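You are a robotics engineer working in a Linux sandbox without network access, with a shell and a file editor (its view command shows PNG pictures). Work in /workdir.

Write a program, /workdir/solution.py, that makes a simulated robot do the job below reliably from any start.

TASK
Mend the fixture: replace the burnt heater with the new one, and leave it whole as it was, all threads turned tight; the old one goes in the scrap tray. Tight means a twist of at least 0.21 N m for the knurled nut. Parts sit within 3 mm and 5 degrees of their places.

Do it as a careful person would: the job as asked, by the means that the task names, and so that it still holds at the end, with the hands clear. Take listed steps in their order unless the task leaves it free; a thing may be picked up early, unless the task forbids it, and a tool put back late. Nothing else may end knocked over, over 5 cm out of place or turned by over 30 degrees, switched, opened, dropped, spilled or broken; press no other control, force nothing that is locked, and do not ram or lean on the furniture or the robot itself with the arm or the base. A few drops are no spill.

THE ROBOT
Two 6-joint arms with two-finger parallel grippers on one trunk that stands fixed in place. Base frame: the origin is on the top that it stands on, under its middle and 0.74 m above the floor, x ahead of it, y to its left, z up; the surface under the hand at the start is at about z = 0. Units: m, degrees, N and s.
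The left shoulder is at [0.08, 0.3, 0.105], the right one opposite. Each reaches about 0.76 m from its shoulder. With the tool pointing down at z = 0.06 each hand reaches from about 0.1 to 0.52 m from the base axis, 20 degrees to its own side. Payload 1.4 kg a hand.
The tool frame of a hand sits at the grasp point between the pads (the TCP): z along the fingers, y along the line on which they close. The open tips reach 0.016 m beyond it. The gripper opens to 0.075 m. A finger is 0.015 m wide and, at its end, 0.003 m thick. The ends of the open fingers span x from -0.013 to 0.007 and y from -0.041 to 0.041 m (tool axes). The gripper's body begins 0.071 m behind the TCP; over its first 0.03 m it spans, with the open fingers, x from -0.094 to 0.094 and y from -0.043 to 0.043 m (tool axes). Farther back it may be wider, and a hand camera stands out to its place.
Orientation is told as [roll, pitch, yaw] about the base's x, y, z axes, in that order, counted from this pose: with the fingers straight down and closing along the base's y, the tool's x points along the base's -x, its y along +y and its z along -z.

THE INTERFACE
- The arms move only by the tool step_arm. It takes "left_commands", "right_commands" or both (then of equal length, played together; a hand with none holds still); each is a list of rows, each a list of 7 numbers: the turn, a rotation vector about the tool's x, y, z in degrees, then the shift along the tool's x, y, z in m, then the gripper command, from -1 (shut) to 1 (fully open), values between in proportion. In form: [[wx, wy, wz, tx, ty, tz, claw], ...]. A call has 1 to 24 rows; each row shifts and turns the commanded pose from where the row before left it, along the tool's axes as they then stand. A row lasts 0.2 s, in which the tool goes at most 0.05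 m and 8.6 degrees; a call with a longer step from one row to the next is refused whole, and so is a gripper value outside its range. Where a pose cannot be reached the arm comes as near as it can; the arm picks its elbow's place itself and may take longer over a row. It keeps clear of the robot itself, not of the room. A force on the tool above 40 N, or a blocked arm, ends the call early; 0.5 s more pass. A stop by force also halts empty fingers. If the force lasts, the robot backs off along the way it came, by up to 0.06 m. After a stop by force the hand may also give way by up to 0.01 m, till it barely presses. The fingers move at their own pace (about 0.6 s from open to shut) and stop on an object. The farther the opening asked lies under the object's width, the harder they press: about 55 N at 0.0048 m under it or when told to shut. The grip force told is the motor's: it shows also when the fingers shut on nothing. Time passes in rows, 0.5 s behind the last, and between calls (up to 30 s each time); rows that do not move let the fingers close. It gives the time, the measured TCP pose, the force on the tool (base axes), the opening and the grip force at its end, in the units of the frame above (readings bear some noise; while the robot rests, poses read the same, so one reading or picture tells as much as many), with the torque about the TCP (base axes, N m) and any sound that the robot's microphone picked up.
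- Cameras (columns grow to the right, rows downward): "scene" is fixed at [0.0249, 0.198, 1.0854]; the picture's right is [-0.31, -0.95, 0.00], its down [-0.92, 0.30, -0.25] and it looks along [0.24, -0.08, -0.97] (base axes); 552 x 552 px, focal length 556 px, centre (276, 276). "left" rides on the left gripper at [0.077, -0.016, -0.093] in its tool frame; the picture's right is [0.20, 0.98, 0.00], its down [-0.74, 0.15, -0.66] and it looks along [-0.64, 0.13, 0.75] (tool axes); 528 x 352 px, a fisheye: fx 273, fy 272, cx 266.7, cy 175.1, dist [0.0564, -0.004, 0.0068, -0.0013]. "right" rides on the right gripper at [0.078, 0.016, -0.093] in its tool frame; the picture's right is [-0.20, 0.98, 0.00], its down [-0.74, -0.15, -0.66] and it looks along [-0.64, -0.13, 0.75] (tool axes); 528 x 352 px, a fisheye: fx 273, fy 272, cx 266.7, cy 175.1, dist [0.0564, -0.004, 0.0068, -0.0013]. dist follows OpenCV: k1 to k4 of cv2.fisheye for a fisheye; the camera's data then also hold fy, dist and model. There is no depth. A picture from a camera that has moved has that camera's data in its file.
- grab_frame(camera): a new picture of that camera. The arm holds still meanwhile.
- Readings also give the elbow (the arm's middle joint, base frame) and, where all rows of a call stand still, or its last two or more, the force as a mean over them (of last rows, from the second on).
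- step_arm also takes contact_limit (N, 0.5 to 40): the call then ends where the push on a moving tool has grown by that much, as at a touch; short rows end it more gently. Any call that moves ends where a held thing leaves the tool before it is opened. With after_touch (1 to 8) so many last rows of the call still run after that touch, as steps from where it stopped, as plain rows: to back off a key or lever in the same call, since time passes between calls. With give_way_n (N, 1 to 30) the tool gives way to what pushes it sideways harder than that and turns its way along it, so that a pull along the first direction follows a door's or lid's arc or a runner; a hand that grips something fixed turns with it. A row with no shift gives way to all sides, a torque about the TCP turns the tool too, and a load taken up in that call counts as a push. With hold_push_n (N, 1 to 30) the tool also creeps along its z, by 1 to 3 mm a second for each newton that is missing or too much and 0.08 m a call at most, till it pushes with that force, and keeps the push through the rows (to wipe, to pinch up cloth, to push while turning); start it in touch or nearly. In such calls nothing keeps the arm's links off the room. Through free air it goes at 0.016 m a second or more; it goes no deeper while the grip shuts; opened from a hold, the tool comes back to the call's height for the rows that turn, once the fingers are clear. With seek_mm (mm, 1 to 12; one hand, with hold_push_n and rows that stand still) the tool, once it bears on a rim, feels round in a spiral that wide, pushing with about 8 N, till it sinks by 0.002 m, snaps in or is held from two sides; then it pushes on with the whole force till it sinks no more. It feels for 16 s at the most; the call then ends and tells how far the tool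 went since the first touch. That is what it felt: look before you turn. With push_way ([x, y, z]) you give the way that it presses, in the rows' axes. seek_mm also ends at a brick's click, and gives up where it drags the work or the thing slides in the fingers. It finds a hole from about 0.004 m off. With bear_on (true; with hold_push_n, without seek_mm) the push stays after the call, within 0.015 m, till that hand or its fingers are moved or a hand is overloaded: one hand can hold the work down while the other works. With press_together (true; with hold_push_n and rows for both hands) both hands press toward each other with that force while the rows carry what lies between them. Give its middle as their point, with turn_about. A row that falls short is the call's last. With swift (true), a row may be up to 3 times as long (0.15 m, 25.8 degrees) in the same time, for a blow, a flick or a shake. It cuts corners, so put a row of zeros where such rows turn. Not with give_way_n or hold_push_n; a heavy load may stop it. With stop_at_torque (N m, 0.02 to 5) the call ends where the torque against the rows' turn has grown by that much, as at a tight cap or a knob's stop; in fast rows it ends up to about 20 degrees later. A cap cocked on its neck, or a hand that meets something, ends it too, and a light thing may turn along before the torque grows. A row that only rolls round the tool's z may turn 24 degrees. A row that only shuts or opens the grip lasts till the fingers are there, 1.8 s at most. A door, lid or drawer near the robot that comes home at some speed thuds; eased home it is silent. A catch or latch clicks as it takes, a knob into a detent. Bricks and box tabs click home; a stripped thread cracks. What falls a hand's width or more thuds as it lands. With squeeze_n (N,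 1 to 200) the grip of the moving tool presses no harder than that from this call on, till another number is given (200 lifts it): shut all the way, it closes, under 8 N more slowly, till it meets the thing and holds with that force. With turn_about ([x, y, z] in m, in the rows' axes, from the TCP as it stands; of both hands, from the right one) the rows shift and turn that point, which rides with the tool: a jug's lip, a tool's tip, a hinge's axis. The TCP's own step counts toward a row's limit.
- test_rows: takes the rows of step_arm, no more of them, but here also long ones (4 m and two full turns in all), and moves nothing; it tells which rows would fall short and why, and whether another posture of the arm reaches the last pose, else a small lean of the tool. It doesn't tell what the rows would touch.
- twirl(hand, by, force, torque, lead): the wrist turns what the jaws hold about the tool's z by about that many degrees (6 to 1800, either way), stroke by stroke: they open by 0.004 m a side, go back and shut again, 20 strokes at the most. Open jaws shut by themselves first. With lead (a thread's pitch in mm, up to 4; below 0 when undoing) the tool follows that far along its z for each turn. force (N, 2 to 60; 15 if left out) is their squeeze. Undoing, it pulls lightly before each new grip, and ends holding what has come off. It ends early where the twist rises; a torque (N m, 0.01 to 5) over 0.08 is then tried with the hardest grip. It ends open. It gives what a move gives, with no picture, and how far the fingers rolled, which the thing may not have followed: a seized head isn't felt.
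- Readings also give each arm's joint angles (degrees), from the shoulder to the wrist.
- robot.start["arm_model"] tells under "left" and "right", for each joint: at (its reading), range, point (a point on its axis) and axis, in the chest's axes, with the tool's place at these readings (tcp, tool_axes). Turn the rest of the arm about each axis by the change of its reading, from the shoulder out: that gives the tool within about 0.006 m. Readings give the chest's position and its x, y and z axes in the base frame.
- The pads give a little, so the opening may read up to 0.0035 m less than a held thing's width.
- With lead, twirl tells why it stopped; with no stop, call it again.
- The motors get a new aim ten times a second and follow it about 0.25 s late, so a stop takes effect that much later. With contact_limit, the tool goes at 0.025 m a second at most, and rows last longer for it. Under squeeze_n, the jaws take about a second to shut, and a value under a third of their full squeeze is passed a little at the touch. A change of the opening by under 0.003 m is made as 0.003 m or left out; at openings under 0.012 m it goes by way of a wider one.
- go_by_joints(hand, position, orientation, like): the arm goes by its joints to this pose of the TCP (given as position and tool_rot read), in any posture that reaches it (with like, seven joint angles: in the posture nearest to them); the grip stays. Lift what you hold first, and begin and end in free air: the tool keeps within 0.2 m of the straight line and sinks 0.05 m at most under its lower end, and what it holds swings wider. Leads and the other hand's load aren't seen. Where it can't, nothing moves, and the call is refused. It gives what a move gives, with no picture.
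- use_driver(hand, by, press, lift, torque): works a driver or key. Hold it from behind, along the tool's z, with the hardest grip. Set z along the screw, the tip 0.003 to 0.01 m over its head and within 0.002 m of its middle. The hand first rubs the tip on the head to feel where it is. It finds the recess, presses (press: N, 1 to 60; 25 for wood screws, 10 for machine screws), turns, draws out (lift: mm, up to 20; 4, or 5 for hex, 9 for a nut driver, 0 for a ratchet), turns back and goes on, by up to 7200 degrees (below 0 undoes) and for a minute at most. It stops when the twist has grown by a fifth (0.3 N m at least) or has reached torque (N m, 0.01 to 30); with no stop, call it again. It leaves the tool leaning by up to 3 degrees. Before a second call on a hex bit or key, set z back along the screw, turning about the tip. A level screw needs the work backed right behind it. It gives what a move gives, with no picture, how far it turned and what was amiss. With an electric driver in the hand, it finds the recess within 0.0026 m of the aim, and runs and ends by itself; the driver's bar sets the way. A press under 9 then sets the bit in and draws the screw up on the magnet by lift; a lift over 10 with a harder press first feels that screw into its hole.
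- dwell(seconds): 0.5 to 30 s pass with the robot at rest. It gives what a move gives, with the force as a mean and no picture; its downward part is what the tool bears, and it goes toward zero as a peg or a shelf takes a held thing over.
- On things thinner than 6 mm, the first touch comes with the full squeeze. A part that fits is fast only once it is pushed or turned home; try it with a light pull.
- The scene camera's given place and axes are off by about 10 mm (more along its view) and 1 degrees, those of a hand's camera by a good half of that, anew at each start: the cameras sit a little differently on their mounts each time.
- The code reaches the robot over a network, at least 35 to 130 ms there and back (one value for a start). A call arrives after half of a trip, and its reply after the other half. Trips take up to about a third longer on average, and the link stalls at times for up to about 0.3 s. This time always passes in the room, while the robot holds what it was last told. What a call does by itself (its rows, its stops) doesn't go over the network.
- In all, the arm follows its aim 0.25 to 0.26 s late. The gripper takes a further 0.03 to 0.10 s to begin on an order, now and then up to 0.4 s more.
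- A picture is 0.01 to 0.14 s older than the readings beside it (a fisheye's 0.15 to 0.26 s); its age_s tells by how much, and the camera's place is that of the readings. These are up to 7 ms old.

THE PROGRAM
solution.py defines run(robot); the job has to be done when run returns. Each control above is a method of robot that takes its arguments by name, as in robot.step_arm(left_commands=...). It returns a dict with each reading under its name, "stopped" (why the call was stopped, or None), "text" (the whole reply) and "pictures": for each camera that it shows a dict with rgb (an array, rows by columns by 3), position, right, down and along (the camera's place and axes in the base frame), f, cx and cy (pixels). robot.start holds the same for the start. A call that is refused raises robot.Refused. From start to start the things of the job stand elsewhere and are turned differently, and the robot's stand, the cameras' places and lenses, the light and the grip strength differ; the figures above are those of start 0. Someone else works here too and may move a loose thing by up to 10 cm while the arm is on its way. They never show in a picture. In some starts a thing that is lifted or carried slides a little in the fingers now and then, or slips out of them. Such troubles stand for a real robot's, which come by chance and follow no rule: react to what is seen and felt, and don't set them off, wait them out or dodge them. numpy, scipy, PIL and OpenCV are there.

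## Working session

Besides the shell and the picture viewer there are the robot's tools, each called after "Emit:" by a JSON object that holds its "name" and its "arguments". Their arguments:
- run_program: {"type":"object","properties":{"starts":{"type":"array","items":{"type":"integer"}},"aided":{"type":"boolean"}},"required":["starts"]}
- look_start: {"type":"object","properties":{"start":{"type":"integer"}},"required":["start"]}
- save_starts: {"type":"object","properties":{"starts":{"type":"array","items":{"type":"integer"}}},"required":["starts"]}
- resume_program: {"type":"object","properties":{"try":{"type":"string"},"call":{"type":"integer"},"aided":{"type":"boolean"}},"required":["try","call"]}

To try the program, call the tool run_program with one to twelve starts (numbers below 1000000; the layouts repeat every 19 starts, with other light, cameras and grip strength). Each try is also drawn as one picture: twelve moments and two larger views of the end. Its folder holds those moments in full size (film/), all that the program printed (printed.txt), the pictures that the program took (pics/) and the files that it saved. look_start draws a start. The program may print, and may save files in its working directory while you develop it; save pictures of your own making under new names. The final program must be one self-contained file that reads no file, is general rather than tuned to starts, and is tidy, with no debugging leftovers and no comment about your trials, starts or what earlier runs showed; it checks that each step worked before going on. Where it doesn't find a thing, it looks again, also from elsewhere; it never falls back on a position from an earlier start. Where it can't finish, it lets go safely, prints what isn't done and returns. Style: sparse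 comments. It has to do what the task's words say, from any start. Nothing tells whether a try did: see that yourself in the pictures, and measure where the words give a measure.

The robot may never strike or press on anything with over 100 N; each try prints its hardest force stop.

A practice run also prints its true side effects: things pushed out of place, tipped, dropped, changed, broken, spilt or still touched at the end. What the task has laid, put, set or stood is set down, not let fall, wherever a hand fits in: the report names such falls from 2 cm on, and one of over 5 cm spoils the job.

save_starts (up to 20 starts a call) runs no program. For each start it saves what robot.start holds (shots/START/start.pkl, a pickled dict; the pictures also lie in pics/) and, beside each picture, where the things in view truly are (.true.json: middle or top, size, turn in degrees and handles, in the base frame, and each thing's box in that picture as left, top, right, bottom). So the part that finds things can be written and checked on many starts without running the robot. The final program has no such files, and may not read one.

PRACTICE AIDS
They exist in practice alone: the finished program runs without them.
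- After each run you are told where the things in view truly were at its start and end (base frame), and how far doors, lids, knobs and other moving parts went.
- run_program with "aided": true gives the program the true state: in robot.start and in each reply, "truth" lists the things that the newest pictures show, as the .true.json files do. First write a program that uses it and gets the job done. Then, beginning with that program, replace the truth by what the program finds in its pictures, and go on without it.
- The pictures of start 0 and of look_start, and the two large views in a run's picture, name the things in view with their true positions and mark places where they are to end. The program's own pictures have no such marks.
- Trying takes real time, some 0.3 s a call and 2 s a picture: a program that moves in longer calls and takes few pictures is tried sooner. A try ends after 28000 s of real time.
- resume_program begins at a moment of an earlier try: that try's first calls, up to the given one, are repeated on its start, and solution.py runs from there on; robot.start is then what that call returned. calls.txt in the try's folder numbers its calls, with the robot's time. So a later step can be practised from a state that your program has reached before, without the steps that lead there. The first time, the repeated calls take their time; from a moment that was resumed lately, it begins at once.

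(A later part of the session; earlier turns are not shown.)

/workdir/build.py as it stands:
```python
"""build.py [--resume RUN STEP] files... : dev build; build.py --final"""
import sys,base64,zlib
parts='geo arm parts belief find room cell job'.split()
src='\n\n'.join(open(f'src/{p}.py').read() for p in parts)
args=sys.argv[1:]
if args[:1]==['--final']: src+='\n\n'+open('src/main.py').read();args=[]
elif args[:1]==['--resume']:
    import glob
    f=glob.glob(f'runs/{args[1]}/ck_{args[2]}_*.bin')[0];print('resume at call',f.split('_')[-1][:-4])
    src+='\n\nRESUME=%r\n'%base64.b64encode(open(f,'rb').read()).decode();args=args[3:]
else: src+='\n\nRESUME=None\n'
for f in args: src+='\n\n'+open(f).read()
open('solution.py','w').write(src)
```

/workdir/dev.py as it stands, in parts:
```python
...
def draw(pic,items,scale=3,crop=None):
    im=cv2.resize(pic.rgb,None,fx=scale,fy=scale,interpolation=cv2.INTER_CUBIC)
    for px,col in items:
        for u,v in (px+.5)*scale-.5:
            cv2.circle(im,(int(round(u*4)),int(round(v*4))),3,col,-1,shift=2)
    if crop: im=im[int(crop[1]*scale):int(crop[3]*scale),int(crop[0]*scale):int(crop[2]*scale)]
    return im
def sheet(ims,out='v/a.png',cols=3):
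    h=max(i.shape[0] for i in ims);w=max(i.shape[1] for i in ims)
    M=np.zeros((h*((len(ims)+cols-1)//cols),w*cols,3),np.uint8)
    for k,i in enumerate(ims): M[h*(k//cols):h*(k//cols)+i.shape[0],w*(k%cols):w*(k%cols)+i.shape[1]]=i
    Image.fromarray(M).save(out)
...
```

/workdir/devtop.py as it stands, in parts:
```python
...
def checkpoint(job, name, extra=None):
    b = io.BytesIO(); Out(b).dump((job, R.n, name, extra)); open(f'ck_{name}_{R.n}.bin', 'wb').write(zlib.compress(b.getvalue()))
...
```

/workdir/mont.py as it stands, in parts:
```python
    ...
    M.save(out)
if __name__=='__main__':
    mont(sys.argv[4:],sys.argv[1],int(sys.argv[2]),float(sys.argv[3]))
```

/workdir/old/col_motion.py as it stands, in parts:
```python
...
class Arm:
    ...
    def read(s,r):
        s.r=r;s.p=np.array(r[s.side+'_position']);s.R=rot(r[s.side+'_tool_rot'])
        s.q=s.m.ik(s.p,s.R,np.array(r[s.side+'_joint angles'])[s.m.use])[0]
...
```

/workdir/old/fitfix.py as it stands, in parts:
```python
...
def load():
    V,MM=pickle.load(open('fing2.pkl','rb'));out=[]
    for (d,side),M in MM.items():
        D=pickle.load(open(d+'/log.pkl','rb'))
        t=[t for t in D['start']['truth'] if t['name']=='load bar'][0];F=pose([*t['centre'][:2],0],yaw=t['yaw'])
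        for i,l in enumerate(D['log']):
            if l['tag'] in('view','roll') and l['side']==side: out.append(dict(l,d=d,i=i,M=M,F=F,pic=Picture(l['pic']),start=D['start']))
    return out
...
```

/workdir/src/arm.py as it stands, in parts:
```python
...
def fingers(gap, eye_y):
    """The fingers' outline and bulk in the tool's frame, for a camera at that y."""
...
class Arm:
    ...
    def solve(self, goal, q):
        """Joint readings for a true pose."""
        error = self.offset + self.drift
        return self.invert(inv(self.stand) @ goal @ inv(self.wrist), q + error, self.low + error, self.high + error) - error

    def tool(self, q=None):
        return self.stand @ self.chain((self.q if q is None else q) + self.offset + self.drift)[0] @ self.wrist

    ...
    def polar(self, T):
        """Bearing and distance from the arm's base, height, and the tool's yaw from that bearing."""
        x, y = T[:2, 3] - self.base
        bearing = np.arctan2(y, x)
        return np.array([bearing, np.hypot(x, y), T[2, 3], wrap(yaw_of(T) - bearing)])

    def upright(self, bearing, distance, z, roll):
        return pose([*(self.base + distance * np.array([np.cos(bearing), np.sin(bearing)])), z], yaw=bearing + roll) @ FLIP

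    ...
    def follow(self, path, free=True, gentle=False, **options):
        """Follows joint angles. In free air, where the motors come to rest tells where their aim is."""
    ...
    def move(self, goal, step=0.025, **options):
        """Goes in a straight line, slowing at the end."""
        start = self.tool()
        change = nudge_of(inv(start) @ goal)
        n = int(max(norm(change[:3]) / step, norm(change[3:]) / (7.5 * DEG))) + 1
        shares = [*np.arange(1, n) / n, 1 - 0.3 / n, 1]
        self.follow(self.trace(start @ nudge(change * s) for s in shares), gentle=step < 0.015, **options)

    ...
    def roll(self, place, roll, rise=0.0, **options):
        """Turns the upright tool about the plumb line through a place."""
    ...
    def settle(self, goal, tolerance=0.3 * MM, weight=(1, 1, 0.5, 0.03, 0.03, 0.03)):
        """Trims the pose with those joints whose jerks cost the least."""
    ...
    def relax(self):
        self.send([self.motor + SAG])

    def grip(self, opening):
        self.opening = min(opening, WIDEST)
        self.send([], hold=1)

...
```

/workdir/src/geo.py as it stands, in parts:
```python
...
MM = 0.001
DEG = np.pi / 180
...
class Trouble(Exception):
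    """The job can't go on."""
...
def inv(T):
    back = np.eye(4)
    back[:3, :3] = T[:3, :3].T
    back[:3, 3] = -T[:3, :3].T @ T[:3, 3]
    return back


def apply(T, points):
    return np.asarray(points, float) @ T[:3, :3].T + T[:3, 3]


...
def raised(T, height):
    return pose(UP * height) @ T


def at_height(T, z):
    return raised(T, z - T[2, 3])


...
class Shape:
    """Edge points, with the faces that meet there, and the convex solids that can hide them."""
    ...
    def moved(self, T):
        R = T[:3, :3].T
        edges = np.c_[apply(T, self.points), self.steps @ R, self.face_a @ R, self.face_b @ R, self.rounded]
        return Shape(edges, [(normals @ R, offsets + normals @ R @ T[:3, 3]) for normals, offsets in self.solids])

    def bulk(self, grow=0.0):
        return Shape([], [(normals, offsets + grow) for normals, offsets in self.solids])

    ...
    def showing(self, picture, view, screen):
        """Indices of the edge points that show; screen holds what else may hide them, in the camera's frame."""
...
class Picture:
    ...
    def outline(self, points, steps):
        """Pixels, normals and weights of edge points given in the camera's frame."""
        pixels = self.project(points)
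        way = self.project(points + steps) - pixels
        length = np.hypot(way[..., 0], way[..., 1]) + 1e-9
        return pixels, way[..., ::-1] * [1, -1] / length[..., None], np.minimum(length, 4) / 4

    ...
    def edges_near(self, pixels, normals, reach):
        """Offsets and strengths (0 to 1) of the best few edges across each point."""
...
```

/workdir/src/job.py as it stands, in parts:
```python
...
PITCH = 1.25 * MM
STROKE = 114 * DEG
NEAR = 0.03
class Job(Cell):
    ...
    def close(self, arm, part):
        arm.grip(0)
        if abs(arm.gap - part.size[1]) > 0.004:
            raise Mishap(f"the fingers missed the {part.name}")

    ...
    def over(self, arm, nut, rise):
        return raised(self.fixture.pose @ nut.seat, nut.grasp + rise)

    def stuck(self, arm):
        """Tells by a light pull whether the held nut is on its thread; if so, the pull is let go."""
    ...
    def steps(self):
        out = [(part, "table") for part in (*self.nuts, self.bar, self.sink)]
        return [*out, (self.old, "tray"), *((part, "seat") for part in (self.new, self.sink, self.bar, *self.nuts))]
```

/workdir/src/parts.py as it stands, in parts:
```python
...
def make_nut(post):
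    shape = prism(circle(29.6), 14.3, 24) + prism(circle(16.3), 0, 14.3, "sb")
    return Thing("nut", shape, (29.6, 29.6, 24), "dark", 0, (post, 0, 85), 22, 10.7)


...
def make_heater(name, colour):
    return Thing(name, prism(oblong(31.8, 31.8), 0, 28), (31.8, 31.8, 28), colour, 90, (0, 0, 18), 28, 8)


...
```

Emit:
{"name": "resume_program", "arguments": {"try": "012_start3", "call": 403, "aided": true}}

```text
start 3: the program ran to its end; ended at 1028 s after 178 calls; force stops 0; side effects: mend nut1 is still touched; picture: runs/013_start3/film.png
truly, at the start (base frame, m): new heater middle [0.344, -0.393, 0.014], turned 176.0 degrees; sample heat sink middle [0.35, -0.25, 0.059], turned -90.0 degrees; load bar middle [0.35, -0.25, 0.079], turned -90.0 degrees; knurled nut middle [0.35, -0.17, 0.097], turned -90.0 degrees; knurled nut middle [0.35, -0.33, 0.097], turned -90.0 degrees; mend scrap top [0.318, -0.509, 0.004], turned 89.0 degrees; fixture leaflet middle [0.581, -0.164, 0.133], turned -85.0 degrees; scrap tray middle [0.318, -0.509, 0.014], turned 89.0 degrees; solder spool middle [0.64, 0.24, 0.02], turned -70.0 degrees
truly, at the end (base frame, m): sample heat sink middle [0.35, -0.251, 0.06], turned -90.0 degrees; load bar middle [0.351, -0.25, 0.08], turned -90.0 degrees; knurled nut middle [0.347, -0.064, 0.012], turned -119.0 degrees; knurled nut middle [0.35, -0.33, 0.094], turned -124.0 degrees; burnt heater middle [0.317, -0.51, 0.018], turned -91.0 degrees; mend scrap top [0.318, -0.509, 0.004], turned 89.0 degrees; scrap tray middle [0.318, -0.509, 0.014], turned 89.0 degrees; solder spool middle [0.64, 0.24, 0.02], turned -70.0 degrees; fixture leaflet middle [0.581, -0.164, 0.133], turned -85.0 degrees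; wipe carton middle [0.615, -0.69, 0.055], turned -94.0 degrees
25, 0.08], -90.0, 3), ([0.347, -0.064, 0.012], -119.0, 0), ([0.35, -0.33, 0.094], -87.0, 0)]
564 tight 47 roll 13.5 lag 0.84 z 105.8 T [0.21, -0.32, 0.12] F [-8.11, 0.96, 0.15] gap 0.0287 gf 55.1 
566 tight 50 roll 10.6 lag 0.93 z 105.7 T [0.05, -0.07, 0.1] F [-7.28, 2.26, -0.19] gap 0.0287 gf 54.6 [([0.351, -0.25, 0.08], -90.0, 3), ([0.347, -0.064, 0.012], -119.0, 0), ([0.35, -0.33, 0.094], -94.0, 0)]
567 tight 53 roll 7.6 lag 0.99 z 106.5 T [0.22, 0.01, 0.08] F [-0.67, 0.93, -0.36] gap 0.0287 gf 55.0 
569 tight 56 roll 4.6 lag 0.98 z 106.5 T [0.34, 0.43, 0.09] F [7.88, -0.18, 3.34] gap 0.0287 gf 55.0 [([0.351, -0.25, 0.08], -90.0, 3), ([0.347, -0.064, 0.012], -119.0, 0), ([0.35, -0.33, 0.094], -99.0, 0)]
570 tight 59 roll 1.7 lag 1.04 z 106.1 T [0.23, -0.17, 0.15] F [-5.5, 0.9, 0.21] gap 0.0287 gf 55.1 
572 tight 62 roll -1.3 lag 1.04 z 105.8 T [0.31, -0.25, 0.15] F [-7.29, 1.54, 0.19] gap 0.0287 gf 55.3 [([0.351, -0.25, 0.08], -90.0, 3), ([0.347, -0.064, 0.012], -119.0, 0), ([0.35, -0.33, 0.094], -105.0, 0)]
573 tight 65 roll -4.1 lag 1.20 z 106.9 T [0.17, -0.21, 0.13] F [0.82, 0.25, -0.97] gap 0.0287 gf 55.7 
575 tight 68 roll -7.3 lag 1.07 z 106.7 T [0.3, -0.06, 0.11] F [6.25, -1.15, 2.01] gap 0.0287 gf 55.5 [([0.351, -0.25, 0.08], -90.0, 4), ([0.347, -0.064, 0.012], -119.0, 0), ([0.35, -0.33, 0.094], -112.0, 0)]
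576 tight 71 roll -10.5 lag 0.89 z 106.7 T [0.29, -0.13, 0.1] F [6.83, -0.57, 2.84] gap 0.0287 gf 55.3 
578 tight 74 roll -13.4 lag 0.91 z 106.5 T [0.04, 0.05, 0.08] F [7.84, -0.37, 3.69] gap 0.0287 gf 54.6 [([0.351, -0.25, 0.08], -90.0, 4), ([0.347, -0.064, 0.012], -119.0, 0), ([0.35, -0.33, 0.094], -118.0, 0)]
579 tight 77 roll -16.6 lag 0.70 z 106.6 T [0.19, 0.17, 0.13] F [7.81, -0.2, 3.97] gap 0.0287 gf 55.2 
581 tight 80 roll -19.5 lag 0.82 z 106.7 T [0.11, -0.21, 0.06] F [5.68, -0.22, 1.98] gap 0.0287 gf 55.3 [([0.351, -0.25, 0.08], -90.0, 4), ([0.347, -0.064, 0.012], -119.0, 0), ([0.35, -0.33, 0.094], -124.0, 0)]
Traceback (most recent call last):
  File "solution.py", line 1389, in run
    work(job, name)
    ~~~~^^^^^^^^^^^
  File "solution.py", line 1398, in work
    job.step(part, home)
    ~~~~~~~~^^^^^^^^^^^^
  File "solution.py", line 1274, in step
    if self.bring(part, home):
       ~~~~~~~~~~^^^^^^^^^^^^
  File "solution.py", line 1263, in bring
    self.screw_on(arm, part)
    ~~~~~~~~~~~~~^^^^^^^^^^^
  File "solution.py", line 1443, in screw_on
    raise Trouble('end')
<run_path>.Trouble: end
calls 581 sim 1027.8 real 265
```

```bash
cd /workdir && grep -v "^    " runs/013_start3/printed.txt | sed -e 's/(\[0.347, -0.064, 0.012\], -119.0, 0), //' | cut -c1-230 | head -50
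```

```text
STEP 8 nut seat
403 740s TAKE nut right
418 761s INSERT nut
435 start roll 96.6 lag 0.50 z 112.5 T [0.06, 0.74, -0.05] F [8.77, 0.07, 3.87] gap 0.0287 gf 55.3 [([0.35, -0.251, 0.079], -90.0, 0), ([0.35, -0.33, 0.104], 4.0, 0)]
438 stroke 0 roll -113.4 lag 1.11 z 111.5 T [-0.15, -0.24, 0.12] F [4.14, -1.28, 2.06] gap 0.029 gf 16.5 [([0.35, -0.251, 0.079], -90.0, 0), ([0.35, -0.33, 0.104], 155.0, 0)]
446 stroke 1 roll -113.4 lag 1.18 z 110.7 T [-0.09, -0.17, 0.11] F [3.78, -1.73, 3.53] gap 0.029 gf 12.1 [([0.35, -0.251, 0.079], -90.0, 0), ([0.35, -0.33, 0.103], -72.0, 0)]
452 stroke 2 roll -113.2 lag 1.25 z 110.3 T [-0.06, -0.18, 0.12] F [3.28, -1.86, 3.94] gap 0.0293 gf 11.2 [([0.35, -0.251, 0.079], -90.0, 0), ([0.35, -0.33, 0.102], 62.0, 0)]
458 stroke 3 roll -113.1 lag 1.47 z 109.8 T [-0.09, -0.15, 0.12] F [3.79, -2.23, 3.55] gap 0.0293 gf 9.4 [([0.35, -0.251, 0.079], -90.0, 0), ([0.35, -0.33, 0.101], -164.0, 0)]
465 stroke 4 roll -113.2 lag 1.17 z 109.4 T [0.0, -0.2, 0.09] F [3.49, -2.32, 3.56] gap 0.029 gf 13.1 [([0.35, -0.251, 0.079], -90.0, 0), ([0.35, -0.33, 0.101], -31.0, 0)]
471 stroke 5 roll -112.9 lag 1.57 z 108.1 T [-0.09, -0.18, 0.15] F [3.85, -1.12, 2.89] gap 0.029 gf 10.9 [([0.35, -0.251, 0.079], -90.0, 0), ([0.35, -0.33, 0.1], 102.0, 0)]
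477 stroke 6 roll -113.1 lag 1.28 z 107.5 T [-0.02, -0.2, 0.09] F [3.64, -2.19, 3.35] gap 0.029 gf 13.1 [([0.35, -0.251, 0.079], -90.0, 0), ([0.35, -0.33, 0.099], -126.0, 0)]
483 stroke 7 roll -112.9 lag 1.66 z 106.9 T [-0.14, -0.13, 0.08] F [4.5, -1.55, 2.92] gap 0.029 gf 10.6 [([0.35, -0.251, 0.079], -90.0, 0), ([0.35, -0.33, 0.098], 7.0, 0)]
489 stroke 8 roll -113.1 lag 1.36 z 106.3 T [0.01, -0.08, 0.07] F [3.77, -1.97, 2.84] gap 0.029 gf 9.7 [([0.35, -0.251, 0.079], -90.0, 0), ([0.35, -0.33, 0.097], 140.0, 0)]
495 stroke 9 roll -113.3 lag 1.17 z 105.4 T [-0.05, -0.15, 0.08] F [4.27, -1.54, 3.26] gap 0.029 gf 11.0 [([0.35, -0.251, 0.079], -90.0, 0), ([0.35, -0.33, 0.097], -87.0, 0)]
501 stroke 10 roll -113.2 lag 1.25 z 105.9 T [0.01, -0.18, 0.12] F [4.0, -1.99, 2.78] gap 0.029 gf 9.5 [([0.35, -0.251, 0.079], -90.0, 1), ([0.35, -0.33, 0.096], 48.0, 0)]
507 stroke 11 roll -113.1 lag 1.41 z 105.7 T [0.02, -0.07, 0.08] F [3.63, -1.95, 3.03] gap 0.029 gf 10.6 [([0.35, -0.251, 0.08], -90.0, 2), ([0.35, -0.33, 0.095], -178.0, 0)]
513 stroke 12 roll -113.1 lag 1.41 z 105.2 T [0.05, -0.12, 0.11] F [3.83, -2.41, 2.85] gap 0.029 gf 11.4 [([0.35, -0.25, 0.08], -90.0, 3), ([0.35, -0.33, 0.094], -43.0, 0)]
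521 hard roll 60.1 lag 0.59 z 106.7 T [-0.06, 0.03, 0.05] F [5.55, -0.68, 1.18] gap 0.0287 gf 55.4 [([0.35, -0.25, 0.08], -90.0, 3), ([0.35, -0.33, 0.094], -43.0, 0)]
522 tight 1 roll 59.8 lag 1.32 z 106.1 T [0.36, 0.18, 0.1] F [-4.72, -1.99, 0.05] gap 0.0287 gf 55.4 
524 tight 2 roll 59.1 lag 1.52 z 105.8 T [0.45, 0.05, 0.12] F [-6.42, -2.33, -0.29] gap 0.0287 gf 54.9 [([0.35, -0.25, 0.08], -90.0, 3), ([0.35, -0.33, 0.094], -44.0, 0)]
525 tight 3 roll 57.2 lag 0.63 z 105.7 T [0.17, -0.18, 0.13] F [-7.34, -0.09, -0.03] gap 0.0287 gf 54.5 
527 tight 4 roll 56.4 lag 0.78 z 105.8 T [0.13, -0.22, 0.13] F [-7.6, -0.25, 0.05] gap 0.0287 gf 55.0 [([0.35, -0.25, 0.08], -90.0, 3), ([0.35, -0.33, 0.094], -47.0, 0)]
528 tight 5 roll 55.8 lag 1.14 z 106.0 T [0.13, 0.27, 0.13] F [-4.44, 0.3, 0.13] gap 0.0287 gf 55.2 
530 tight 6 roll 54.4 lag 0.75 z 105.8 T [0.27, -0.05, 0.09] F [-6.8, -0.16, 0.03] gap 0.0287 gf 54.9 [([0.35, -0.25, 0.08], -90.0, 3), ([0.35, -0.33, 0.094], -49.0, 0)]
531 tight 7 roll 53.4 lag 0.70 z 105.9 T [0.24, -0.14, 0.11] F [-7.38, -0.53, -0.08] gap 0.0287 gf 55.5 
533 tight 8 roll 52.6 lag 0.90 z 106.7 T [0.01, 0.32, 0.1] F [-0.72, -0.14, -0.66] gap 0.0287 gf 55.6 [([0.35, -0.25, 0.08], -90.0, 3), ([0.35, -0.33, 0.094], -51.0, 0)]
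534 tight 9 roll 51.8 lag 1.22 z 106.7 T [-0.17, 0.34, 0.08] F [-1.27, 1.14, -0.99] gap 0.0287 gf 55.0 
536 tight 10 roll 50.7 lag 1.08 z 105.9 T [0.22, 0.26, 0.11] F [-5.15, 0.25, -0.01] gap 0.0287 gf 54.7 [([0.35, -0.25, 0.08], -90.0, 3), ([0.35, -0.33, 0.094], -53.0, 0)]
537 tight 11 roll 49.5 lag 0.94 z 105.9 T [0.24, -0.06, 0.11] F [-7.08, -0.09, -0.24] gap 0.0287 gf 54.8 
539 tight 12 roll 48.7 lag 1.11 z 105.9 T [0.35, 0.04, 0.12] F [-6.23, -0.7, 0.19] gap 0.0287 gf 55.0 [([0.35, -0.25, 0.08], -90.0, 3), ([0.35, -0.33, 0.094], -55.0, 0)]
540 tight 13 roll 47.5 lag 0.90 z 106.0 T [0.25, 0.11, 0.1] F [-6.15, -0.34, -0.42] gap 0.0287 gf 54.5 
542 tight 14 roll 46.8 lag 1.15 z 106.0 T [0.28, 0.02, 0.1] F [-6.5, -0.32, 0.1] gap 0.0287 gf 55.2 [([0.35, -0.25, 0.08], -90.0, 3), ([0.35, -0.33, 0.094], -57.0, 0)]
543 tight 15 roll 45.2 lag 0.64 z 105.7 T [0.13, -0.19, 0.1] F [-7.47, 0.56, 0.17] gap 0.0287 gf 54.8 
545 tight 16 roll 44.8 lag 1.19 z 107.0 T [0.09, 0.04, 0.11] F [-1.18, 0.12, -1.51] gap 0.0287 gf 54.5 [([0.35, -0.25, 0.08], -90.0, 3), ([0.35, -0.33, 0.094], -59.0, 0)]
546 tight 17 roll 43.6 lag 1.03 z 106.9 T [0.3, 0.38, 0.09] F [7.13, -0.31, 2.81] gap 0.0287 gf 55.0 
548 tight 18 roll 42.6 lag 1.02 z 106.5 T [0.36, 0.43, 0.07] F [6.96, -0.16, 3.29] gap 0.0287 gf 54.9 [([0.35, -0.25, 0.08], -90.0, 3), ([0.35, -0.33, 0.094], -61.0, 0)]
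549 tight 19 roll 41.0 lag 0.39 z 105.7 T [0.03, -0.41, 0.13] F [-6.77, 0.09, 0.39] gap 0.0287 gf 54.6 
551 tight 20 roll 40.4 lag 0.80 z 106.7 T [0.16, 0.07, 0.11] F [-0.21, 0.11, -0.26] gap 0.0287 gf 55.0 [([0.35, -0.25, 0.08], -90.0, 3), ([0.35, -0.33, 0.094], -63.0, 0)]
552 tight 23 roll 37.9 lag 1.23 z 106.6 T [0.37, 0.51, 0.1] F [0.99, -0.15, -0.07] gap 0.0287 gf 54.6 
554 tight 26 roll 34.3 lag 0.65 z 105.8 T [0.26, -0.16, 0.09] F [-6.91, -0.19, -0.07] gap 0.0287 gf 55.1 [([0.35, -0.25, 0.08], -90.0, 3), ([0.35, -0.33, 0.094], -70.0, 0)]
555 tight 29 roll 31.7 lag 1.04 z 105.8 T [0.32, -0.01, 0.09] F [-4.4, 0.34, 0.31] gap 0.0287 gf 55.1 
557 tight 32 roll 28.6 lag 0.97 z 105.9 T [0.29, -0.01, 0.13] F [-7.09, 0.03, 0.16] gap 0.0287 gf 55.0 [([0.35, -0.25, 0.08], -90.0, 3), ([0.35, -0.33, 0.094], -75.0, 0)]
558 tight 35 roll 25.8 lag 1.11 z 105.9 T [0.29, 0.13, 0.08] F [-4.28, 0.25, 0.12] gap 0.0287 gf 55.1 
560 tight 38 roll 22.6 lag 0.90 z 105.8 T [0.34, -0.07, 0.1] F [-7.03, 0.02, 0.0] gap 0.0287 gf 55.1 [([0.351, -0.25, 0.08], -90.0, 3), ([0.35, -0.33, 0.094], -81.0, 0)]
561 tight 41 roll 19.8 lag 1.11 z 106.6 T [0.29, 0.15, 0.09] F [-1.51, 0.07, -2.06] gap 0.0287 gf 54.0 
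563 tight 44 roll 16.9 lag 1.18 z 106.7 T [0.14, 0.22, 0.1] F [-0.88, 0.39, -1.83] gap 0.0287 gf 54.4 [([0.351, -0.25, 0.08], -90.0, 3), ([0.35, -0.33, 0.094], -87.0, 0)]
564 tight 47 roll 13.5 lag 0.84 z 105.8 T [0.21, -0.32, 0.12] F [-8.11, 0.96, 0.15] gap 0.0287 gf 55.1 
566 tight 50 roll 10.6 lag 0.93 z 105.7 T [0.05, -0.07, 0.1] F [-7.28, 2.26, -0.19] gap 0.0287 gf 54.6 [([0.351, -0.25, 0.08], -90.0, 3), ([0.35, -0.33, 0.094], -94.0, 0)]
567 tight 53 roll 7.6 lag 0.99 z 106.5 T [0.22, 0.01, 0.08] F [-0.67, 0.93, -0.36] gap 0.0287 gf 55.0 
569 tight 56 roll 4.6 lag 0.98 z 106.5 T [0.34, 0.43, 0.09] F [7.88, -0.18, 3.34] gap 0.0287 gf 55.0 [([0.351, -0.25, 0.08], -90.0, 3), ([0.35, -0.33, 0.094], -99.0, 0)]
```

```bash
cd /workdir && cat > exp3.py <<'EOF'
def tell(tag, arm, pic=True):
    s = ''
    r = R.last
    line = f"{tag} roll {arm.polar(arm.tool())[3]/DEG:.1f} lag {(arm.aim-arm.motor)[5]/DEG:.2f} z {arm.tool()[2,3]/MM:.1f} Tz {r[arm.name+'_torque'][2]} gap {arm.gap} gf {r[arm.name+'_grasp_force']}"
    if pic:
        T = R.grab_frame(camera=arm.name)['truth']
        s = [(t['centre'][2], t['yaw'], t['tilt']) for t in T if ('nut' in t['name'] or 'bar' in t['name']) and t['centre'][2] > .05]
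    print(R.n, line, s)
def screw_on(self, arm, nut):
    tell('start', arm)
    second = nut is self.nuts[1]
    rise = 0.007
    top = arm.tool()[2, 3]
    for stroke in range(9 if second else 10):
        place = self.over(arm, nut, min(rise, 0.004))
        if stroke:
            arm.roll(place, STROKE)
            arm.settle(arm.upright(*arm.polar(place)[:3], STROKE), 1.2 * MM)
            self.close(arm, nut)
            place = raised(place, -0.001)
        else:
            place = at_height(place, top - 0.003)
        try: arm.roll(place, -STROKE, -1.0 * MM, free=False)
        except Mishap as m: print('stop', m)
        rise = max(0, rise - PITCH * STROKE / np.pi)
        if stroke == 0: print('stuck', self.stuck(arm))
        tell(f'stroke {stroke}', arm, stroke in (0, 8, 9))
        arm.relax()
        arm.grip(nut.size[1] + 0.015)
        if not stroke: arm.load = None; self.seated.append(nut)
    if not second:
        arm.move(raised(arm.tool(), NEAR), 0.008)
        return
    checkpoint(self, 'A')
    tighten(self, arm, nut)
def tighten(self, arm, nut):
    place = self.over(arm, nut, 0)
    for stroke in range(3):
        arm.roll(place, 110 * DEG)
        arm.settle(arm.upright(*arm.polar(place)[:3], 110 * DEG), 0.7 * MM)
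        arm.grip(0)
        tell('hard', arm)
        p = arm.polar(arm.tool()); path0 = arm.q.copy()
        for k in range(1, 23):
            d = 10 * k
            q = arm.solve(arm.upright(*p[:3], p[3] - d * DEG), arm.q)
            try: arm.follow([q], free=False)
            except Mishap as m: print('stop', m)
            tell(f'tight {d}', arm, k % 2 == 0 or R.last[arm.name + '_torque'][2] > 0.2)
            if R.last[arm.name + '_torque'][2] > 1.5: raise Trouble('end')
        arm.relax()
        arm.grip(nut.size[1] + 0.015)
    raise Trouble('end')
Job.screw_on = screw_on
EOF
python3 build.py --resume 012_start3 8 devtop.py exp3.py
```

```text
resume at call 403
```

Emit:
{"name": "resume_program", "arguments": {"try": "012_start3", "call": 403, "aided": true}}

```text
start 3: the program ran to its end; ended at 1154 s after 230 calls; force stops 0; side effects: mend nut0 is still touched; picture: runs/014_start3/film.png
truly, at the start (base frame, m): new heater middle [0.344, -0.393, 0.014], turned 176.0 degrees; sample heat sink middle [0.35, -0.25, 0.059], turned -90.0 degrees; load bar middle [0.35, -0.25, 0.079], turned -90.0 degrees; knurled nut middle [0.35, -0.17, 0.097], turned -90.0 degrees; knurled nut middle [0.35, -0.33, 0.097], turned -90.0 degrees; mend scrap top [0.318, -0.509, 0.004], turned 89.0 degrees; fixture leaflet middle [0.581, -0.164, 0.133], turned -85.0 degrees; scrap tray middle [0.318, -0.509, 0.014], turned 89.0 degrees; solder spool middle [0.64, 0.24, 0.02], turned -70.0 degrees
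truly, at the end (base frame, m): sample heat sink middle [0.35, -0.25, 0.059], turned -91.0 degrees; load bar middle [0.35, -0.25, 0.079], turned -91.0 degrees; knurled nut middle [0.35, -0.17, 0.097], turned -31.0 degrees; knurled nut middle [0.35, -0.33, 0.097], turned -91.0 degrees; burnt heater middle [0.317, -0.51, 0.018], turned -91.0 degrees; mend scrap top [0.318, -0.509, 0.004], turned 89.0 degrees; fixture leaflet middle [0.581, -0.164, 0.133], turned -85.0 degrees; solder spool middle [0.64, 0.24, 0.02], turned -70.0 degrees; scrap tray middle [0.318, -0.509, 0.014], turned 89.0 degrees
-91.0, 0)]
607 tight 40 roll 73.8 lag 3.85 z 107.6 Tz 0.61 gap 0.0287 gf 55.1 [(0.079, -90.0, 0), (0.097, 68.0, 0), (0.097, -91.0, 0)]
609 tight 50 roll 64.1 lag 4.10 z 107.4 Tz 0.65 gap 0.0287 gf 54.7 [(0.079, -90.0, 0), (0.097, 59.0, 0), (0.097, -91.0, 0)]
611 tight 60 roll 54.5 lag 4.37 z 107.3 Tz 0.7 gap 0.0287 gf 54.9 [(0.079, -90.0, 0), (0.097, 49.0, 0), (0.097, -91.0, 0)]
613 tight 70 roll 45.2 lag 4.94 z 107.3 Tz 0.8 gap 0.0287 gf 54.6 [(0.079, -90.0, 0), (0.097, 40.0, 0), (0.097, -91.0, 0)]
615 tight 80 roll 35.8 lag 5.48 z 107.3 Tz 0.86 gap 0.0287 gf 55.6 [(0.079, -90.0, 0), (0.097, 31.0, 0), (0.097, -91.0, 0)]
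617 tight 90 roll 26.3 lag 5.86 z 107.5 Tz 1.01 gap 0.0287 gf 55.0 [(0.079, -90.0, 0), (0.097, 22.0, 0), (0.097, -91.0, 0)]
619 tight 100 roll 16.9 lag 6.36 z 107.3 Tz 1.05 gap 0.0287 gf 55.5 [(0.079, -90.0, 0), (0.097, 12.0, 0), (0.097, -91.0, 0)]
621 tight 110 roll 7.4 lag 6.76 z 107.7 Tz 1.11 gap 0.0287 gf 55.0 [(0.079, -91.0, 0), (0.097, 3.0, 0), (0.097, -91.0, 0)]
623 tight 120 roll -1.8 lag 7.42 z 108.3 Tz 1.25 gap 0.0287 gf 55.2 [(0.079, -91.0, 0), (0.097, -6.0, 0), (0.097, -91.0, 0)]
625 tight 130 roll -11.3 lag 7.86 z 108.4 Tz 1.3 gap 0.0287 gf 55.2 [(0.079, -91.0, 0), (0.097, -15.0, 0), (0.097, -91.0, 0)]
627 tight 140 roll -20.7 lag 8.50 z 108.6 Tz 1.43 gap 0.0287 gf 55.2 [(0.079, -91.0, 0), (0.097, -24.0, 0), (0.097, -91.0, 0)]
629 tight 150 roll -30.0 lag 9.19 z 108.3 Tz 1.46 gap 0.029 gf 55.2 [(0.079, -91.0, 0), (0.097, -31.0, 0), (0.097, -91.0, 0)]
631 tight 160 roll -45.2 lag 4.87 z 108.3 Tz 0.73 gap 0.0284 gf 54.6 [(0.079, -91.0, 0), (0.097, -31.0, 0), (0.097, -91.0, 0)]
633 tight 170 roll -51.0 lag 8.60 z 108.4 Tz 1.57 gap 0.0287 gf 55.1 [(0.079, -91.0, 0), (0.097, -31.0, 0), (0.097, -91.0, 0)]
Traceback (most recent call last):
  File "solution.py", line 1389, in run
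    work(job, name)
    ~~~~^^^^^^^^^^^
  File "solution.py", line 1398, in work
    job.step(part, home)
    ~~~~~~~~^^^^^^^^^^^^
  File "solution.py", line 1274, in step
    if self.bring(part, home):
       ~~~~~~~~~~^^^^^^^^^^^^
  File "solution.py", line 1263, in bring
    self.screw_on(arm, part)
    ~~~~~~~~~~~~~^^^^^^^^^^^
  File "solution.py", line 1435, in screw_on
    tighten(self, arm, nut)
    ~~~~~~~^^^^^^^^^^^^^^^^
  File "solution.py", line 1450, in tighten
    if R.last[arm.name + '_torque'][2] > 1.5: raise Trouble('end')
                                              ^^^^^^^^^^^^^^^^^^^^
<run_path>.Trouble: end
calls 633 sim 1154.2 real 349
```

```bash
cd /workdir && grep -v "^    " runs/014_start3/printed.txt | cut -c1-200 | head -75; ls runs/014_start3
```

```text
STEP 8 nut seat
403 740s TAKE nut right
417 759s INSERT nut
434 start roll 96.7 lag 0.46 z 113.0 Tz 0.06 gap 0.029 gf 55.0 [(0.079, -90.0, 0), (0.104, 3.0, 0)]
stuck True
438 stroke 0 roll -114.0 lag 0.02 z 112.8 Tz 0.07 gap 0.029 gf 54.6 [(0.079, -90.0, 0), (0.104, 153.0, 0)]
443 stroke 1 roll -113.6 lag 0.65 z 111.4 Tz 0.07 gap 0.029 gf 55.3 
448 stroke 2 roll -113.0 lag 1.27 z 110.7 Tz 0.08 gap 0.029 gf 54.8 
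453 stroke 3 roll -113.0 lag 1.43 z 110.3 Tz 0.07 gap 0.029 gf 54.8 
458 stroke 4 roll -112.8 lag 1.72 z 110.9 Tz 0.1 gap 0.0287 gf 54.7 
465 stroke 5 roll -113.2 lag 1.28 z 109.4 Tz 0.05 gap 0.0287 gf 55.1 
472 stroke 6 roll -113.4 lag 0.90 z 108.6 Tz 0.1 gap 0.0284 gf 55.3 
477 stroke 7 roll -112.6 lag 1.74 z 107.8 Tz 0.08 gap 0.0287 gf 55.3 
485 stroke 8 roll -113.0 lag 1.30 z 107.1 Tz 0.06 gap 0.0287 gf 54.7 [(0.079, -90.0, 0), (0.097, 136.0, 0)]
491 stroke 9 roll -113.2 lag 1.04 z 106.7 Tz 0.12 gap 0.0287 gf 54.9 [(0.079, -90.0, 0), (0.097, -91.0, 0)]
STEP 9 nut seat
494 922s TAKE nut right
nut: the nut wasn't where expected
508 946s TAKE nut right
524 968s INSERT nut
539 start roll 94.7 lag 0.49 z 114.9 Tz -0.02 gap 0.0287 gf 55.0 [(0.079, -90.0, 0), (0.104, -30.0, 0), (0.097, -91.0, 0)]
stuck True
543 stroke 0 roll -114.2 lag 0.00 z 113.7 Tz 0.05 gap 0.0287 gf 54.4 [(0.079, -90.0, 0), (0.104, 122.0, 0), (0.097, -91.0, 0)]
548 stroke 1 roll -113.4 lag 0.80 z 111.2 Tz 0.05 gap 0.0287 gf 55.2 
553 stroke 2 roll -113.5 lag 0.71 z 110.1 Tz 0.07 gap 0.0287 gf 54.9 
558 stroke 3 roll -113.1 lag 1.03 z 110.2 Tz 0.08 gap 0.029 gf 55.5 
563 stroke 4 roll -113.2 lag 1.15 z 110.0 Tz 0.09 gap 0.029 gf 55.2 
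570 stroke 5 roll -112.9 lag 1.28 z 108.2 Tz 0.09 gap 0.029 gf 54.6 
576 stroke 6 roll -113.1 lag 1.18 z 108.6 Tz 0.07 gap 0.0287 gf 55.1 
581 stroke 7 roll -112.8 lag 1.45 z 106.2 Tz 0.07 gap 0.0287 gf 54.8 
590 stroke 8 roll -111.6 lag 2.51 z 106.6 Tz 0.31 gap 0.0284 gf 55.2 [(0.079, -90.0, 0), (0.097, 105.0, 0), (0.097, -91.0, 0)]
599 hard roll 110.2 lag -0.29 z 107.4 Tz 0.03 gap 0.0287 gf 54.6 [(0.079, -90.0, 0), (0.097, 105.0, 0), (0.097, -91.0, 0)]
601 tight 10 roll 102.4 lag 2.67 z 107.3 Tz 0.36 gap 0.0287 gf 54.6 [(0.079, -90.0, 0), (0.097, 97.0, 0), (0.097, -91.0, 0)]
603 tight 20 roll 92.2 lag 2.42 z 107.5 Tz 0.48 gap 0.0287 gf 54.4 [(0.079, -90.0, 0), (0.097, 87.0, 0), (0.097, -91.0, 0)]
605 tight 30 roll 83.2 lag 3.32 z 107.5 Tz 0.52 gap 0.0287 gf 55.4 [(0.079, -90.0, 0), (0.097, 78.0, 0), (0.097, -91.0, 0)]
607 tight 40 roll 73.8 lag 3.85 z 107.6 Tz 0.61 gap 0.0287 gf 55.1 [(0.079, -90.0, 0), (0.097, 68.0, 0), (0.097, -91.0, 0)]
609 tight 50 roll 64.1 lag 4.10 z 107.4 Tz 0.65 gap 0.0287 gf 54.7 [(0.079, -90.0, 0), (0.097, 59.0, 0), (0.097, -91.0, 0)]
611 tight 60 roll 54.5 lag 4.37 z 107.3 Tz 0.7 gap 0.0287 gf 54.9 [(0.079, -90.0, 0), (0.097, 49.0, 0), (0.097, -91.0, 0)]
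613 tight 70 roll 45.2 lag 4.94 z 107.3 Tz 0.8 gap 0.0287 gf 54.6 [(0.079, -90.0, 0), (0.097, 40.0, 0), (0.097, -91.0, 0)]
615 tight 80 roll 35.8 lag 5.48 z 107.3 Tz 0.86 gap 0.0287 gf 55.6 [(0.079, -90.0, 0), (0.097, 31.0, 0), (0.097, -91.0, 0)]
617 tight 90 roll 26.3 lag 5.86 z 107.5 Tz 1.01 gap 0.0287 gf 55.0 [(0.079, -90.0, 0), (0.097, 22.0, 0), (0.097, -91.0, 0)]
619 tight 100 roll 16.9 lag 6.36 z 107.3 Tz 1.05 gap 0.0287 gf 55.5 [(0.079, -90.0, 0), (0.097, 12.0, 0), (0.097, -91.0, 0)]
621 tight 110 roll 7.4 lag 6.76 z 107.7 Tz 1.11 gap 0.0287 gf 55.0 [(0.079, -91.0, 0), (0.097, 3.0, 0), (0.097, -91.0, 0)]
623 tight 120 roll -1.8 lag 7.42 z 108.3 Tz 1.25 gap 0.0287 gf 55.2 [(0.079, -91.0, 0), (0.097, -6.0, 0), (0.097, -91.0, 0)]
625 tight 130 roll -11.3 lag 7.86 z 108.4 Tz 1.3 gap 0.0287 gf 55.2 [(0.079, -91.0, 0), (0.097, -15.0, 0), (0.097, -91.0, 0)]
627 tight 140 roll -20.7 lag 8.50 z 108.6 Tz 1.43 gap 0.0287 gf 55.2 [(0.079, -91.0, 0), (0.097, -24.0, 0), (0.097, -91.0, 0)]
629 tight 150 roll -30.0 lag 9.19 z 108.3 Tz 1.46 gap 0.029 gf 55.2 [(0.079, -91.0, 0), (0.097, -31.0, 0), (0.097, -91.0, 0)]
631 tight 160 roll -45.2 lag 4.87 z 108.3 Tz 0.73 gap 0.0284 gf 54.6 [(0.079, -91.0, 0), (0.097, -31.0, 0), (0.097, -91.0, 0)]
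633 tight 170 roll -51.0 lag 8.60 z 108.4 Tz 1.57 gap 0.0287 gf 55.1 [(0.079, -91.0, 0), (0.097, -31.0, 0), (0.097, -91.0, 0)]
Traceback (most recent call last):
  File "solution.py", line 1389, in run
  File "solution.py", line 1398, in work
  File "solution.py", line 1274, in step
  File "solution.py", line 1263, in bring
  File "solution.py", line 1435, in screw_on
  File "solution.py", line 1450, in tighten
<run_path>.Trouble: end
calls 633 sim 1154.2 real 349
calls.txt
ck_8_403.bin
ck_9_494.bin
ck_A_592.bin
film
film.png
log.pkl
pics
printed.txt
solution.py
```

```bash
cd /workdir && cat dev.py && cat > tstat.py <<'EOF'
import pickle,sys,glob,numpy as np,collections
S=collections.defaultdict(list);Tz=collections.defaultdict(list)
for d in sys.argv[1:]:
    L=pickle.load(open(d+'/log.pkl','rb'))
    cam={e[1]:e[2] for e in L if e[0]=='raw'}
    for e in L:
        if e[0]=='fit': S[(e[2],'scene' if cam.get(e[1])=='scene' else 'hand')].append(e[3]['found'])
        if e[0]=='hold': S[(e[2],'held')].append(e[3]['found'])
for k,v in sorted(S.items()): print(k,len(v),np.percentile(v,[0,2,10,50,90]).round(2))
EOF
python3 tstat.py runs/012_*; for d in runs/012_*; do grep "rolled" $d/printed.txt | awk '{print $(NF-2)}' | sort -n | awk '{a[NR]=$1} END{print a[1],a[2],a[3],a[int(NR/2)],a[NR]}'; done; grep -h -A3 "SET DOWN burnt" runs/012_*/printed.txt | head -0; grep -h -A2 "LET GO burnt" runs/012_*/printed.txt
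```

```text
import pickle,sys,os,glob,time
exec('\n\n'.join(open(f'src/{p}.py').read() for p in os.environ.get('PARTS','geo arm parts belief find room').split()))
from PIL import Image
np.set_printoptions(linewidth=200,suppress=True,precision=3)
def draw(pic,items,scale=3,crop=None):
    im=cv2.resize(pic.rgb,None,fx=scale,fy=scale,interpolation=cv2.INTER_CUBIC)
    for px,col in items:
        for u,v in (px+.5)*scale-.5:
            cv2.circle(im,(int(round(u*4)),int(round(v*4))),3,col,-1,shift=2)
    if crop: im=im[int(crop[1]*scale):int(crop[3]*scale),int(crop[0]*scale):int(crop[2]*scale)]
    return im
def sheet(ims,out='v/a.png',cols=3):
    h=max(i.shape[0] for i in ims);w=max(i.shape[1] for i in ims)
    M=np.zeros((h*((len(ims)+cols-1)//cols),w*cols,3),np.uint8)
    for k,i in enumerate(ims): M[h*(k//cols):h*(k//cols)+i.shape[0],w*(k%cols):w*(k%cols)+i.shape[1]]=i
    Image.fromarray(M).save(out)
def pics(run):
    return {l[1]:dict(l[3],tag=l[2],pic=Picture(l[3]['pic'])) for l in pickle.load(open(f'runs/{run}/log.pkl','rb')) if l[0]=='pic'}
('burnt heater', 'hand') 14 [0.56 0.56 0.58 0.66 0.81]
('burnt heater', 'held') 22 [0.42 0.43 0.47 0.63 0.72]
('fixture', 'hand') 460 [0.   0.   0.43 0.64 0.77]
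('fixture', 'scene') 32 [0.23 0.24 0.28 0.54 0.73]
('heat sink', 'hand') 21 [0.43 0.44 0.46 0.52 0.6 ]
('heat sink', 'held') 32 [0.34 0.35 0.35 0.42 0.48]
('load bar', 'hand') 21 [0.74 0.75 0.79 0.83 0.89]
('load bar', 'held') 32 [0.61 0.62 0.64 0.77 0.83]
('new heater', 'hand') 41 [0.01 0.44 0.59 0.64 0.71]
('new heater', 'held') 38 [0.66 0.67 0.71 0.76 0.81]
('nut', 'hand') 29 [0.03 0.31 0.56 0.67 0.75]
('nut', 'held') 44 [0.43 0.44 0.46 0.53 0.62]
('tray', 'hand') 6 [0.74 0.74 0.74 0.78 0.85]
-0.14 -0.13 -0.13 -0.1 -0.05
-0.14 -0.14 -0.14 -0.08 -0.05
-0.13 -0.12 -0.12 -0.1 -0.03
-0.12 -0.12 -0.11 -0.09 -0.05
-0.17 -0.14 -0.14 -0.09 -0.05
-0.16 -0.14 -0.14 -0.11 -0.07
286 542s LET GO burnt heater
    291 l fixture seen 0.87/73 d [-0.2  0.8 -0.4] [ 0.2 -0.  -0.1] at [-176.   135.3   67.2]
    291 l burnt heater seen 0.75/76 d [-0.9  1.3 -0.1] [ 0.  -0.  -0.3] at [ 0.4  0.6 63.1]
--
289 517s LET GO burnt heater
    294 l fixture seen 0.71/253 d [-0.1  0.6 -0.5] [ 0.2 -0.  -0.1] at [-84.2 146.   61.5]
    294 l burnt heater seen 0.81/73 d [ 0.1  0.4 -0.1] [ 0.  -0.  -0.3] at [ 0.5  0.5 61.3]
--
321 566s LET GO burnt heater
    326 r fixture seen 0.74/72 d [0.1 0.2 0.3] [-0.1 -0.2  0.3] at [-255.6  -47.8   65.8]
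    326 r burnt heater seen 0.73/101 d [ 0.4 -0.5  0.1] [ 0.   0.1 -0.7] at [-1.8 -0.5 61.8]
--
258 479s LET GO burnt heater
    263 r fixture seen 0.67/142 d [-0.   0.2 -0.6] [ 0.1  0.  -0.2] at [-185.2   64.2   64.9]
    263 r burnt heater seen 0.57/82 d [ 0.1 -1.  -0. ] [-0.   0.   0.3] at [-0.2  1.1 60.9]
--
271 522s LET GO burnt heater
    276 r fixture seen 0.66/73 d [-0.   0.2 -0.5] [ 0.2  0.1 -0. ] at [-258.7   31.7   66.9]
    276 r burnt heater seen 0.67/102 d [ 0.2 -0.2  0.4] [ 0.   0.1 -0. ] at [ 0.4 -0.9 63.3]
--
299 531s LET GO burnt heater
    304 l fixture seen 0.66/341 d [ 0.2 -0.5 -0.3] [ 0. -0. -0.] at [-43.1 123.1  65.6]
    304 l burnt heater seen 0.88/81 d [0.1 0.2 0. ] [-0.   0.  -0.1] at [-0.3  0.5 65.6]
--
327 573s LET GO burnt heater
    332 r fixture seen 0.58/314 d [ 0.4  0.2 -0.6] [ 0.1 -0.  -0. ] at [-194.1  -23.6   65.7]
    332 r burnt heater seen 0.66/93 d [-0.3 -1.3  0.1] [ 0.  -0.  -0.4] at [-1.1 -0.4 61.7]
--
255 491s LET GO burnt heater
    260 r fixture seen 0.54/184 d [ 0.  -0.4 -0.1] [-0.   0.  -0.1] at [-150.9  122.8   61.2]
    260 r burnt heater seen 0.56/74 d [-0.3 -1.1  0.4] [0.1 0.  0.4] at [-0.1 -0.5 57.6]
```

```bash
cd /workdir && cat > tview.py <<'EOF'
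import os
os.environ['PARTS']='geo arm parts belief find room cell'
exec(open('dev.py').read())
MAKE={'nut':lambda:make_nut(0),'load bar':make_bar,'heat sink':make_sink,'burnt heater':lambda:make_heater('b','dark'),'new heater':lambda:make_heater('n','copper'),'tray':make_tray,'fixture':make_fixture}
TH={k:f() for k,f in MAKE.items()}
def load(run):
    L=pickle.load(open(f'runs/{run}/log.pkl','rb'))
    return L,{e[1]:e for e in L if e[0]=='raw'}
def sight_of(e,raw):
    d=e[3];pic=Picture(raw[e[1]][3]);shape=TH[e[2]].shape;screen=Shape()
    if e[0]=='fit' and e[2]=='fixture':
        for n,s in d['seated']: shape=shape+TH[n].shape.moved(s)
    if d.get('mount') is not None:
        screen=fingers(d['gap'],d['mount'][1,3]).bulk(MM).moved(inv(d['mount']))
        if d.get('load'): screen=screen+TH[d['load'][0]].shape.bulk(2*MM).moved(inv(d['mount'])@d['load'][1])
    return pic,shape,screen
def overlay(sight,view,scale=2):
    pic,shape,screen=sight
    i=shape.showing(pic,view,screen)
    px,nm,w=pic.outline(apply(view,shape.points[i]),shape.steps[i]@view[:3,:3].T)
    o,s=pic.edges_near(px,nm,2);f=(s*np.exp(-.5*o**2)).max(1)
    return draw(pic,[(px[f>.35],(0,255,0)),(px[f<=.35],(255,0,0))],scale)
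if __name__=='__main__':
    ims=[]
    for a in sys.argv[1:]:
        run,call,name=a.split(':');L,raw=load(run)
        if name=='raw': ims.append(cv2.resize(raw[int(call)][3]['rgb'],None,fx=2,fy=2,interpolation=cv2.INTER_CUBIC));continue
        e=[e for e in L if e[0] in('fit','hold') and e[1]==int(call) and name in e[2]][-1]
        ims.append(overlay(sight_of(e,raw),e[3]['view']))
    sheet(ims,cols=2)
EOF
grep -n "hold 0.3" runs/012_*/printed.txt | head -5; grep "s fixture" runs/012_*/printed.txt | grep NOT | head -5; grep " [lr] fixture NOT" runs/012_*/printed.txt | grep -v "0.00/0" | cut -c1-100 | head -40
```

```text
runs/012_start12/printed.txt:239:    403 hold 0.37/193 [-0.4 -0.  24.5] [0. 0. 0.]
runs/012_start12/printed.txt:247:    410 hold 0.37/195 [-0.6 -0.5 24.3] [0. 0. 0.]
runs/012_start18/printed.txt:131:    219 hold 0.39/220 [-0.6  0.  25.4] [0. 0. 0.]
runs/012_start18/printed.txt:207:    327 hold 0.39/221 [ 0.7 -0.8 24.1] [0. 0. 0.]
runs/012_start3/printed.txt:131:    232 hold 0.39/226 [-0.4  0.  25. ] [0. 0. 0.]
runs/012_start0/printed.txt:    97 s fixture NOT SEEN 0.35/277 d [0. 0. 0.] [0. 0. 0.] at [  47.6  331.  1096. ]
runs/012_start0/printed.txt:    218 s fixture NOT SEEN 0.32/234 d [0. 0. 0.] [0. 0. 0.] at [  48.8  334.3 1093.1]
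runs/012_start0/printed.txt:    248 s fixture NOT SEEN 0.24/227 d [0. 0. 0.] [0. 0. 0.] at [  48.7  334.4 1093.1]
runs/012_start12/printed.txt:    257 s fixture NOT SEEN 0.33/226 d [0. 0. 0.] [0. 0. 0.] at [ -74.4  317.2 1096.3]
runs/012_start5/printed.txt:    230 s fixture NOT SEEN 0.28/255 d [0. 0. 0.] [0. 0. 0.] at [ 328.   460.8 1348.2]
runs/012_start0/printed.txt:    377 r fixture NOT SEEN 0.63/59 d [0. 0. 0.] [0. 0. 0.] at [-205.    
runs/012_start0/printed.txt:    386 r fixture NOT SEEN 0.65/52 d [0. 0. 0.] [0. 0. 0.] at [-203.4   
runs/012_start0/printed.txt:    409 r fixture NOT SEEN 0.69/57 d [0. 0. 0.] [0. 0. 0.] at [-204.6   
runs/012_start0/printed.txt:    414 r fixture NOT SEEN 0.70/43 d [0. 0. 0.] [0. 0. 0.] at [-205.3   
runs/012_start12/printed.txt:    319 r fixture NOT SEEN 0.75/59 d [0. 0. 0.] [0. 0. 0.] at [-255.2  
runs/012_start12/printed.txt:    332 l fixture NOT SEEN 0.79/53 d [0. 0. 0.] [0. 0. 0.] at [-99.5 24
runs/012_start12/printed.txt:    336 l fixture NOT SEEN 0.69/53 d [0. 0. 0.] [0. 0. 0.] at [-172.4  
runs/012_start12/printed.txt:    397 l fixture NOT SEEN 0.70/42 d [0. 0. 0.] [0. 0. 0.] at [264.2  7
runs/012_start12/printed.txt:    467 r fixture NOT SEEN 0.64/59 d [0. 0. 0.] [0. 0. 0.] at [-194.7  
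runs/012_start18/printed.txt:    319 r fixture NOT SEEN 0.74/45 d [0. 0. 0.] [0. 0. 0.] at [  3.    
runs/012_start3/printed.txt:    346 r fixture NOT SEEN 0.81/58 d [0. 0. 0.] [0. 0. 0.] at [  0.9   0
runs/012_start5/printed.txt:    124 r fixture NOT SEEN 0.75/31 d [0. 0. 0.] [0. 0. 0.] at [-234.5  1
runs/012_start5/printed.txt:    131 r fixture NOT SEEN 0.73/14 d [0. 0. 0.] [0. 0. 0.] at [-232.1  1
runs/012_start5/printed.txt:    368 l fixture NOT SEEN 0.79/24 d [0. 0. 0.] [0. 0. 0.] at [370.8  38
runs/012_start5/printed.txt:    387 l fixture NOT SEEN 0.86/27 d [0. 0. 0.] [0. 0. 0.] at [ -2.6   4
runs/012_start5/printed.txt:    414 l fixture NOT SEEN 0.65/31 d [0. 0. 0.] [0. 0. 0.] at [267.7  48
runs/012_start5/printed.txt:    419 l fixture NOT SEEN 0.75/49 d [0. 0. 0.] [0. 0. 0.] at [267.6  48
runs/012_start5/printed.txt:    446 r fixture NOT SEEN 0.83/12 d [0. 0. 0.] [0. 0. 0.] at [-231.6  1
runs/012_start5/printed.txt:    450 r fixture NOT SEEN 0.77/13 d [0. 0. 0.] [0. 0. 0.] at [-231.1  1
runs/012_start5/printed.txt:    457 r fixture NOT SEEN 0.77/26 d [0. 0. 0.] [0. 0. 0.] at [-231.4  1
runs/012_start8/printed.txt:    265 r fixture NOT SEEN 0.83/10 d [0. 0. 0.] [0. 0. 0.] at [-278.3  -
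runs/012_start8/printed.txt:    328 r fixture NOT SEEN 0.66/49 d [0. 0. 0.] [0. 0. 0.] at [  1.9  -0
runs/012_start8/printed.txt:    392 r fixture NOT SEEN 0.57/13 d [0. 0. 0.] [0. 0. 0.] at [-245.9   
runs/012_start8/printed.txt:    394 r fixture NOT SEEN 0.67/37 d [0. 0. 0.] [0. 0. 0.] at [-245.8   
runs/012_start8/printed.txt:    397 r fixture NOT SEEN 0.65/35 d [0. 0. 0.] [0. 0. 0.] at [-245.6   
runs/012_start8/printed.txt:    405 r fixture NOT SEEN 0.63/39 d [0. 0. 0.] [0. 0. 0.] at [-245.7   
```

```bash
cd /workdir && python3 tview.py 012_start3:46:fixture 012_start12:403:sink 012_start3:416:nut 012_start0:248:fixture
```

```text
(no output)
```

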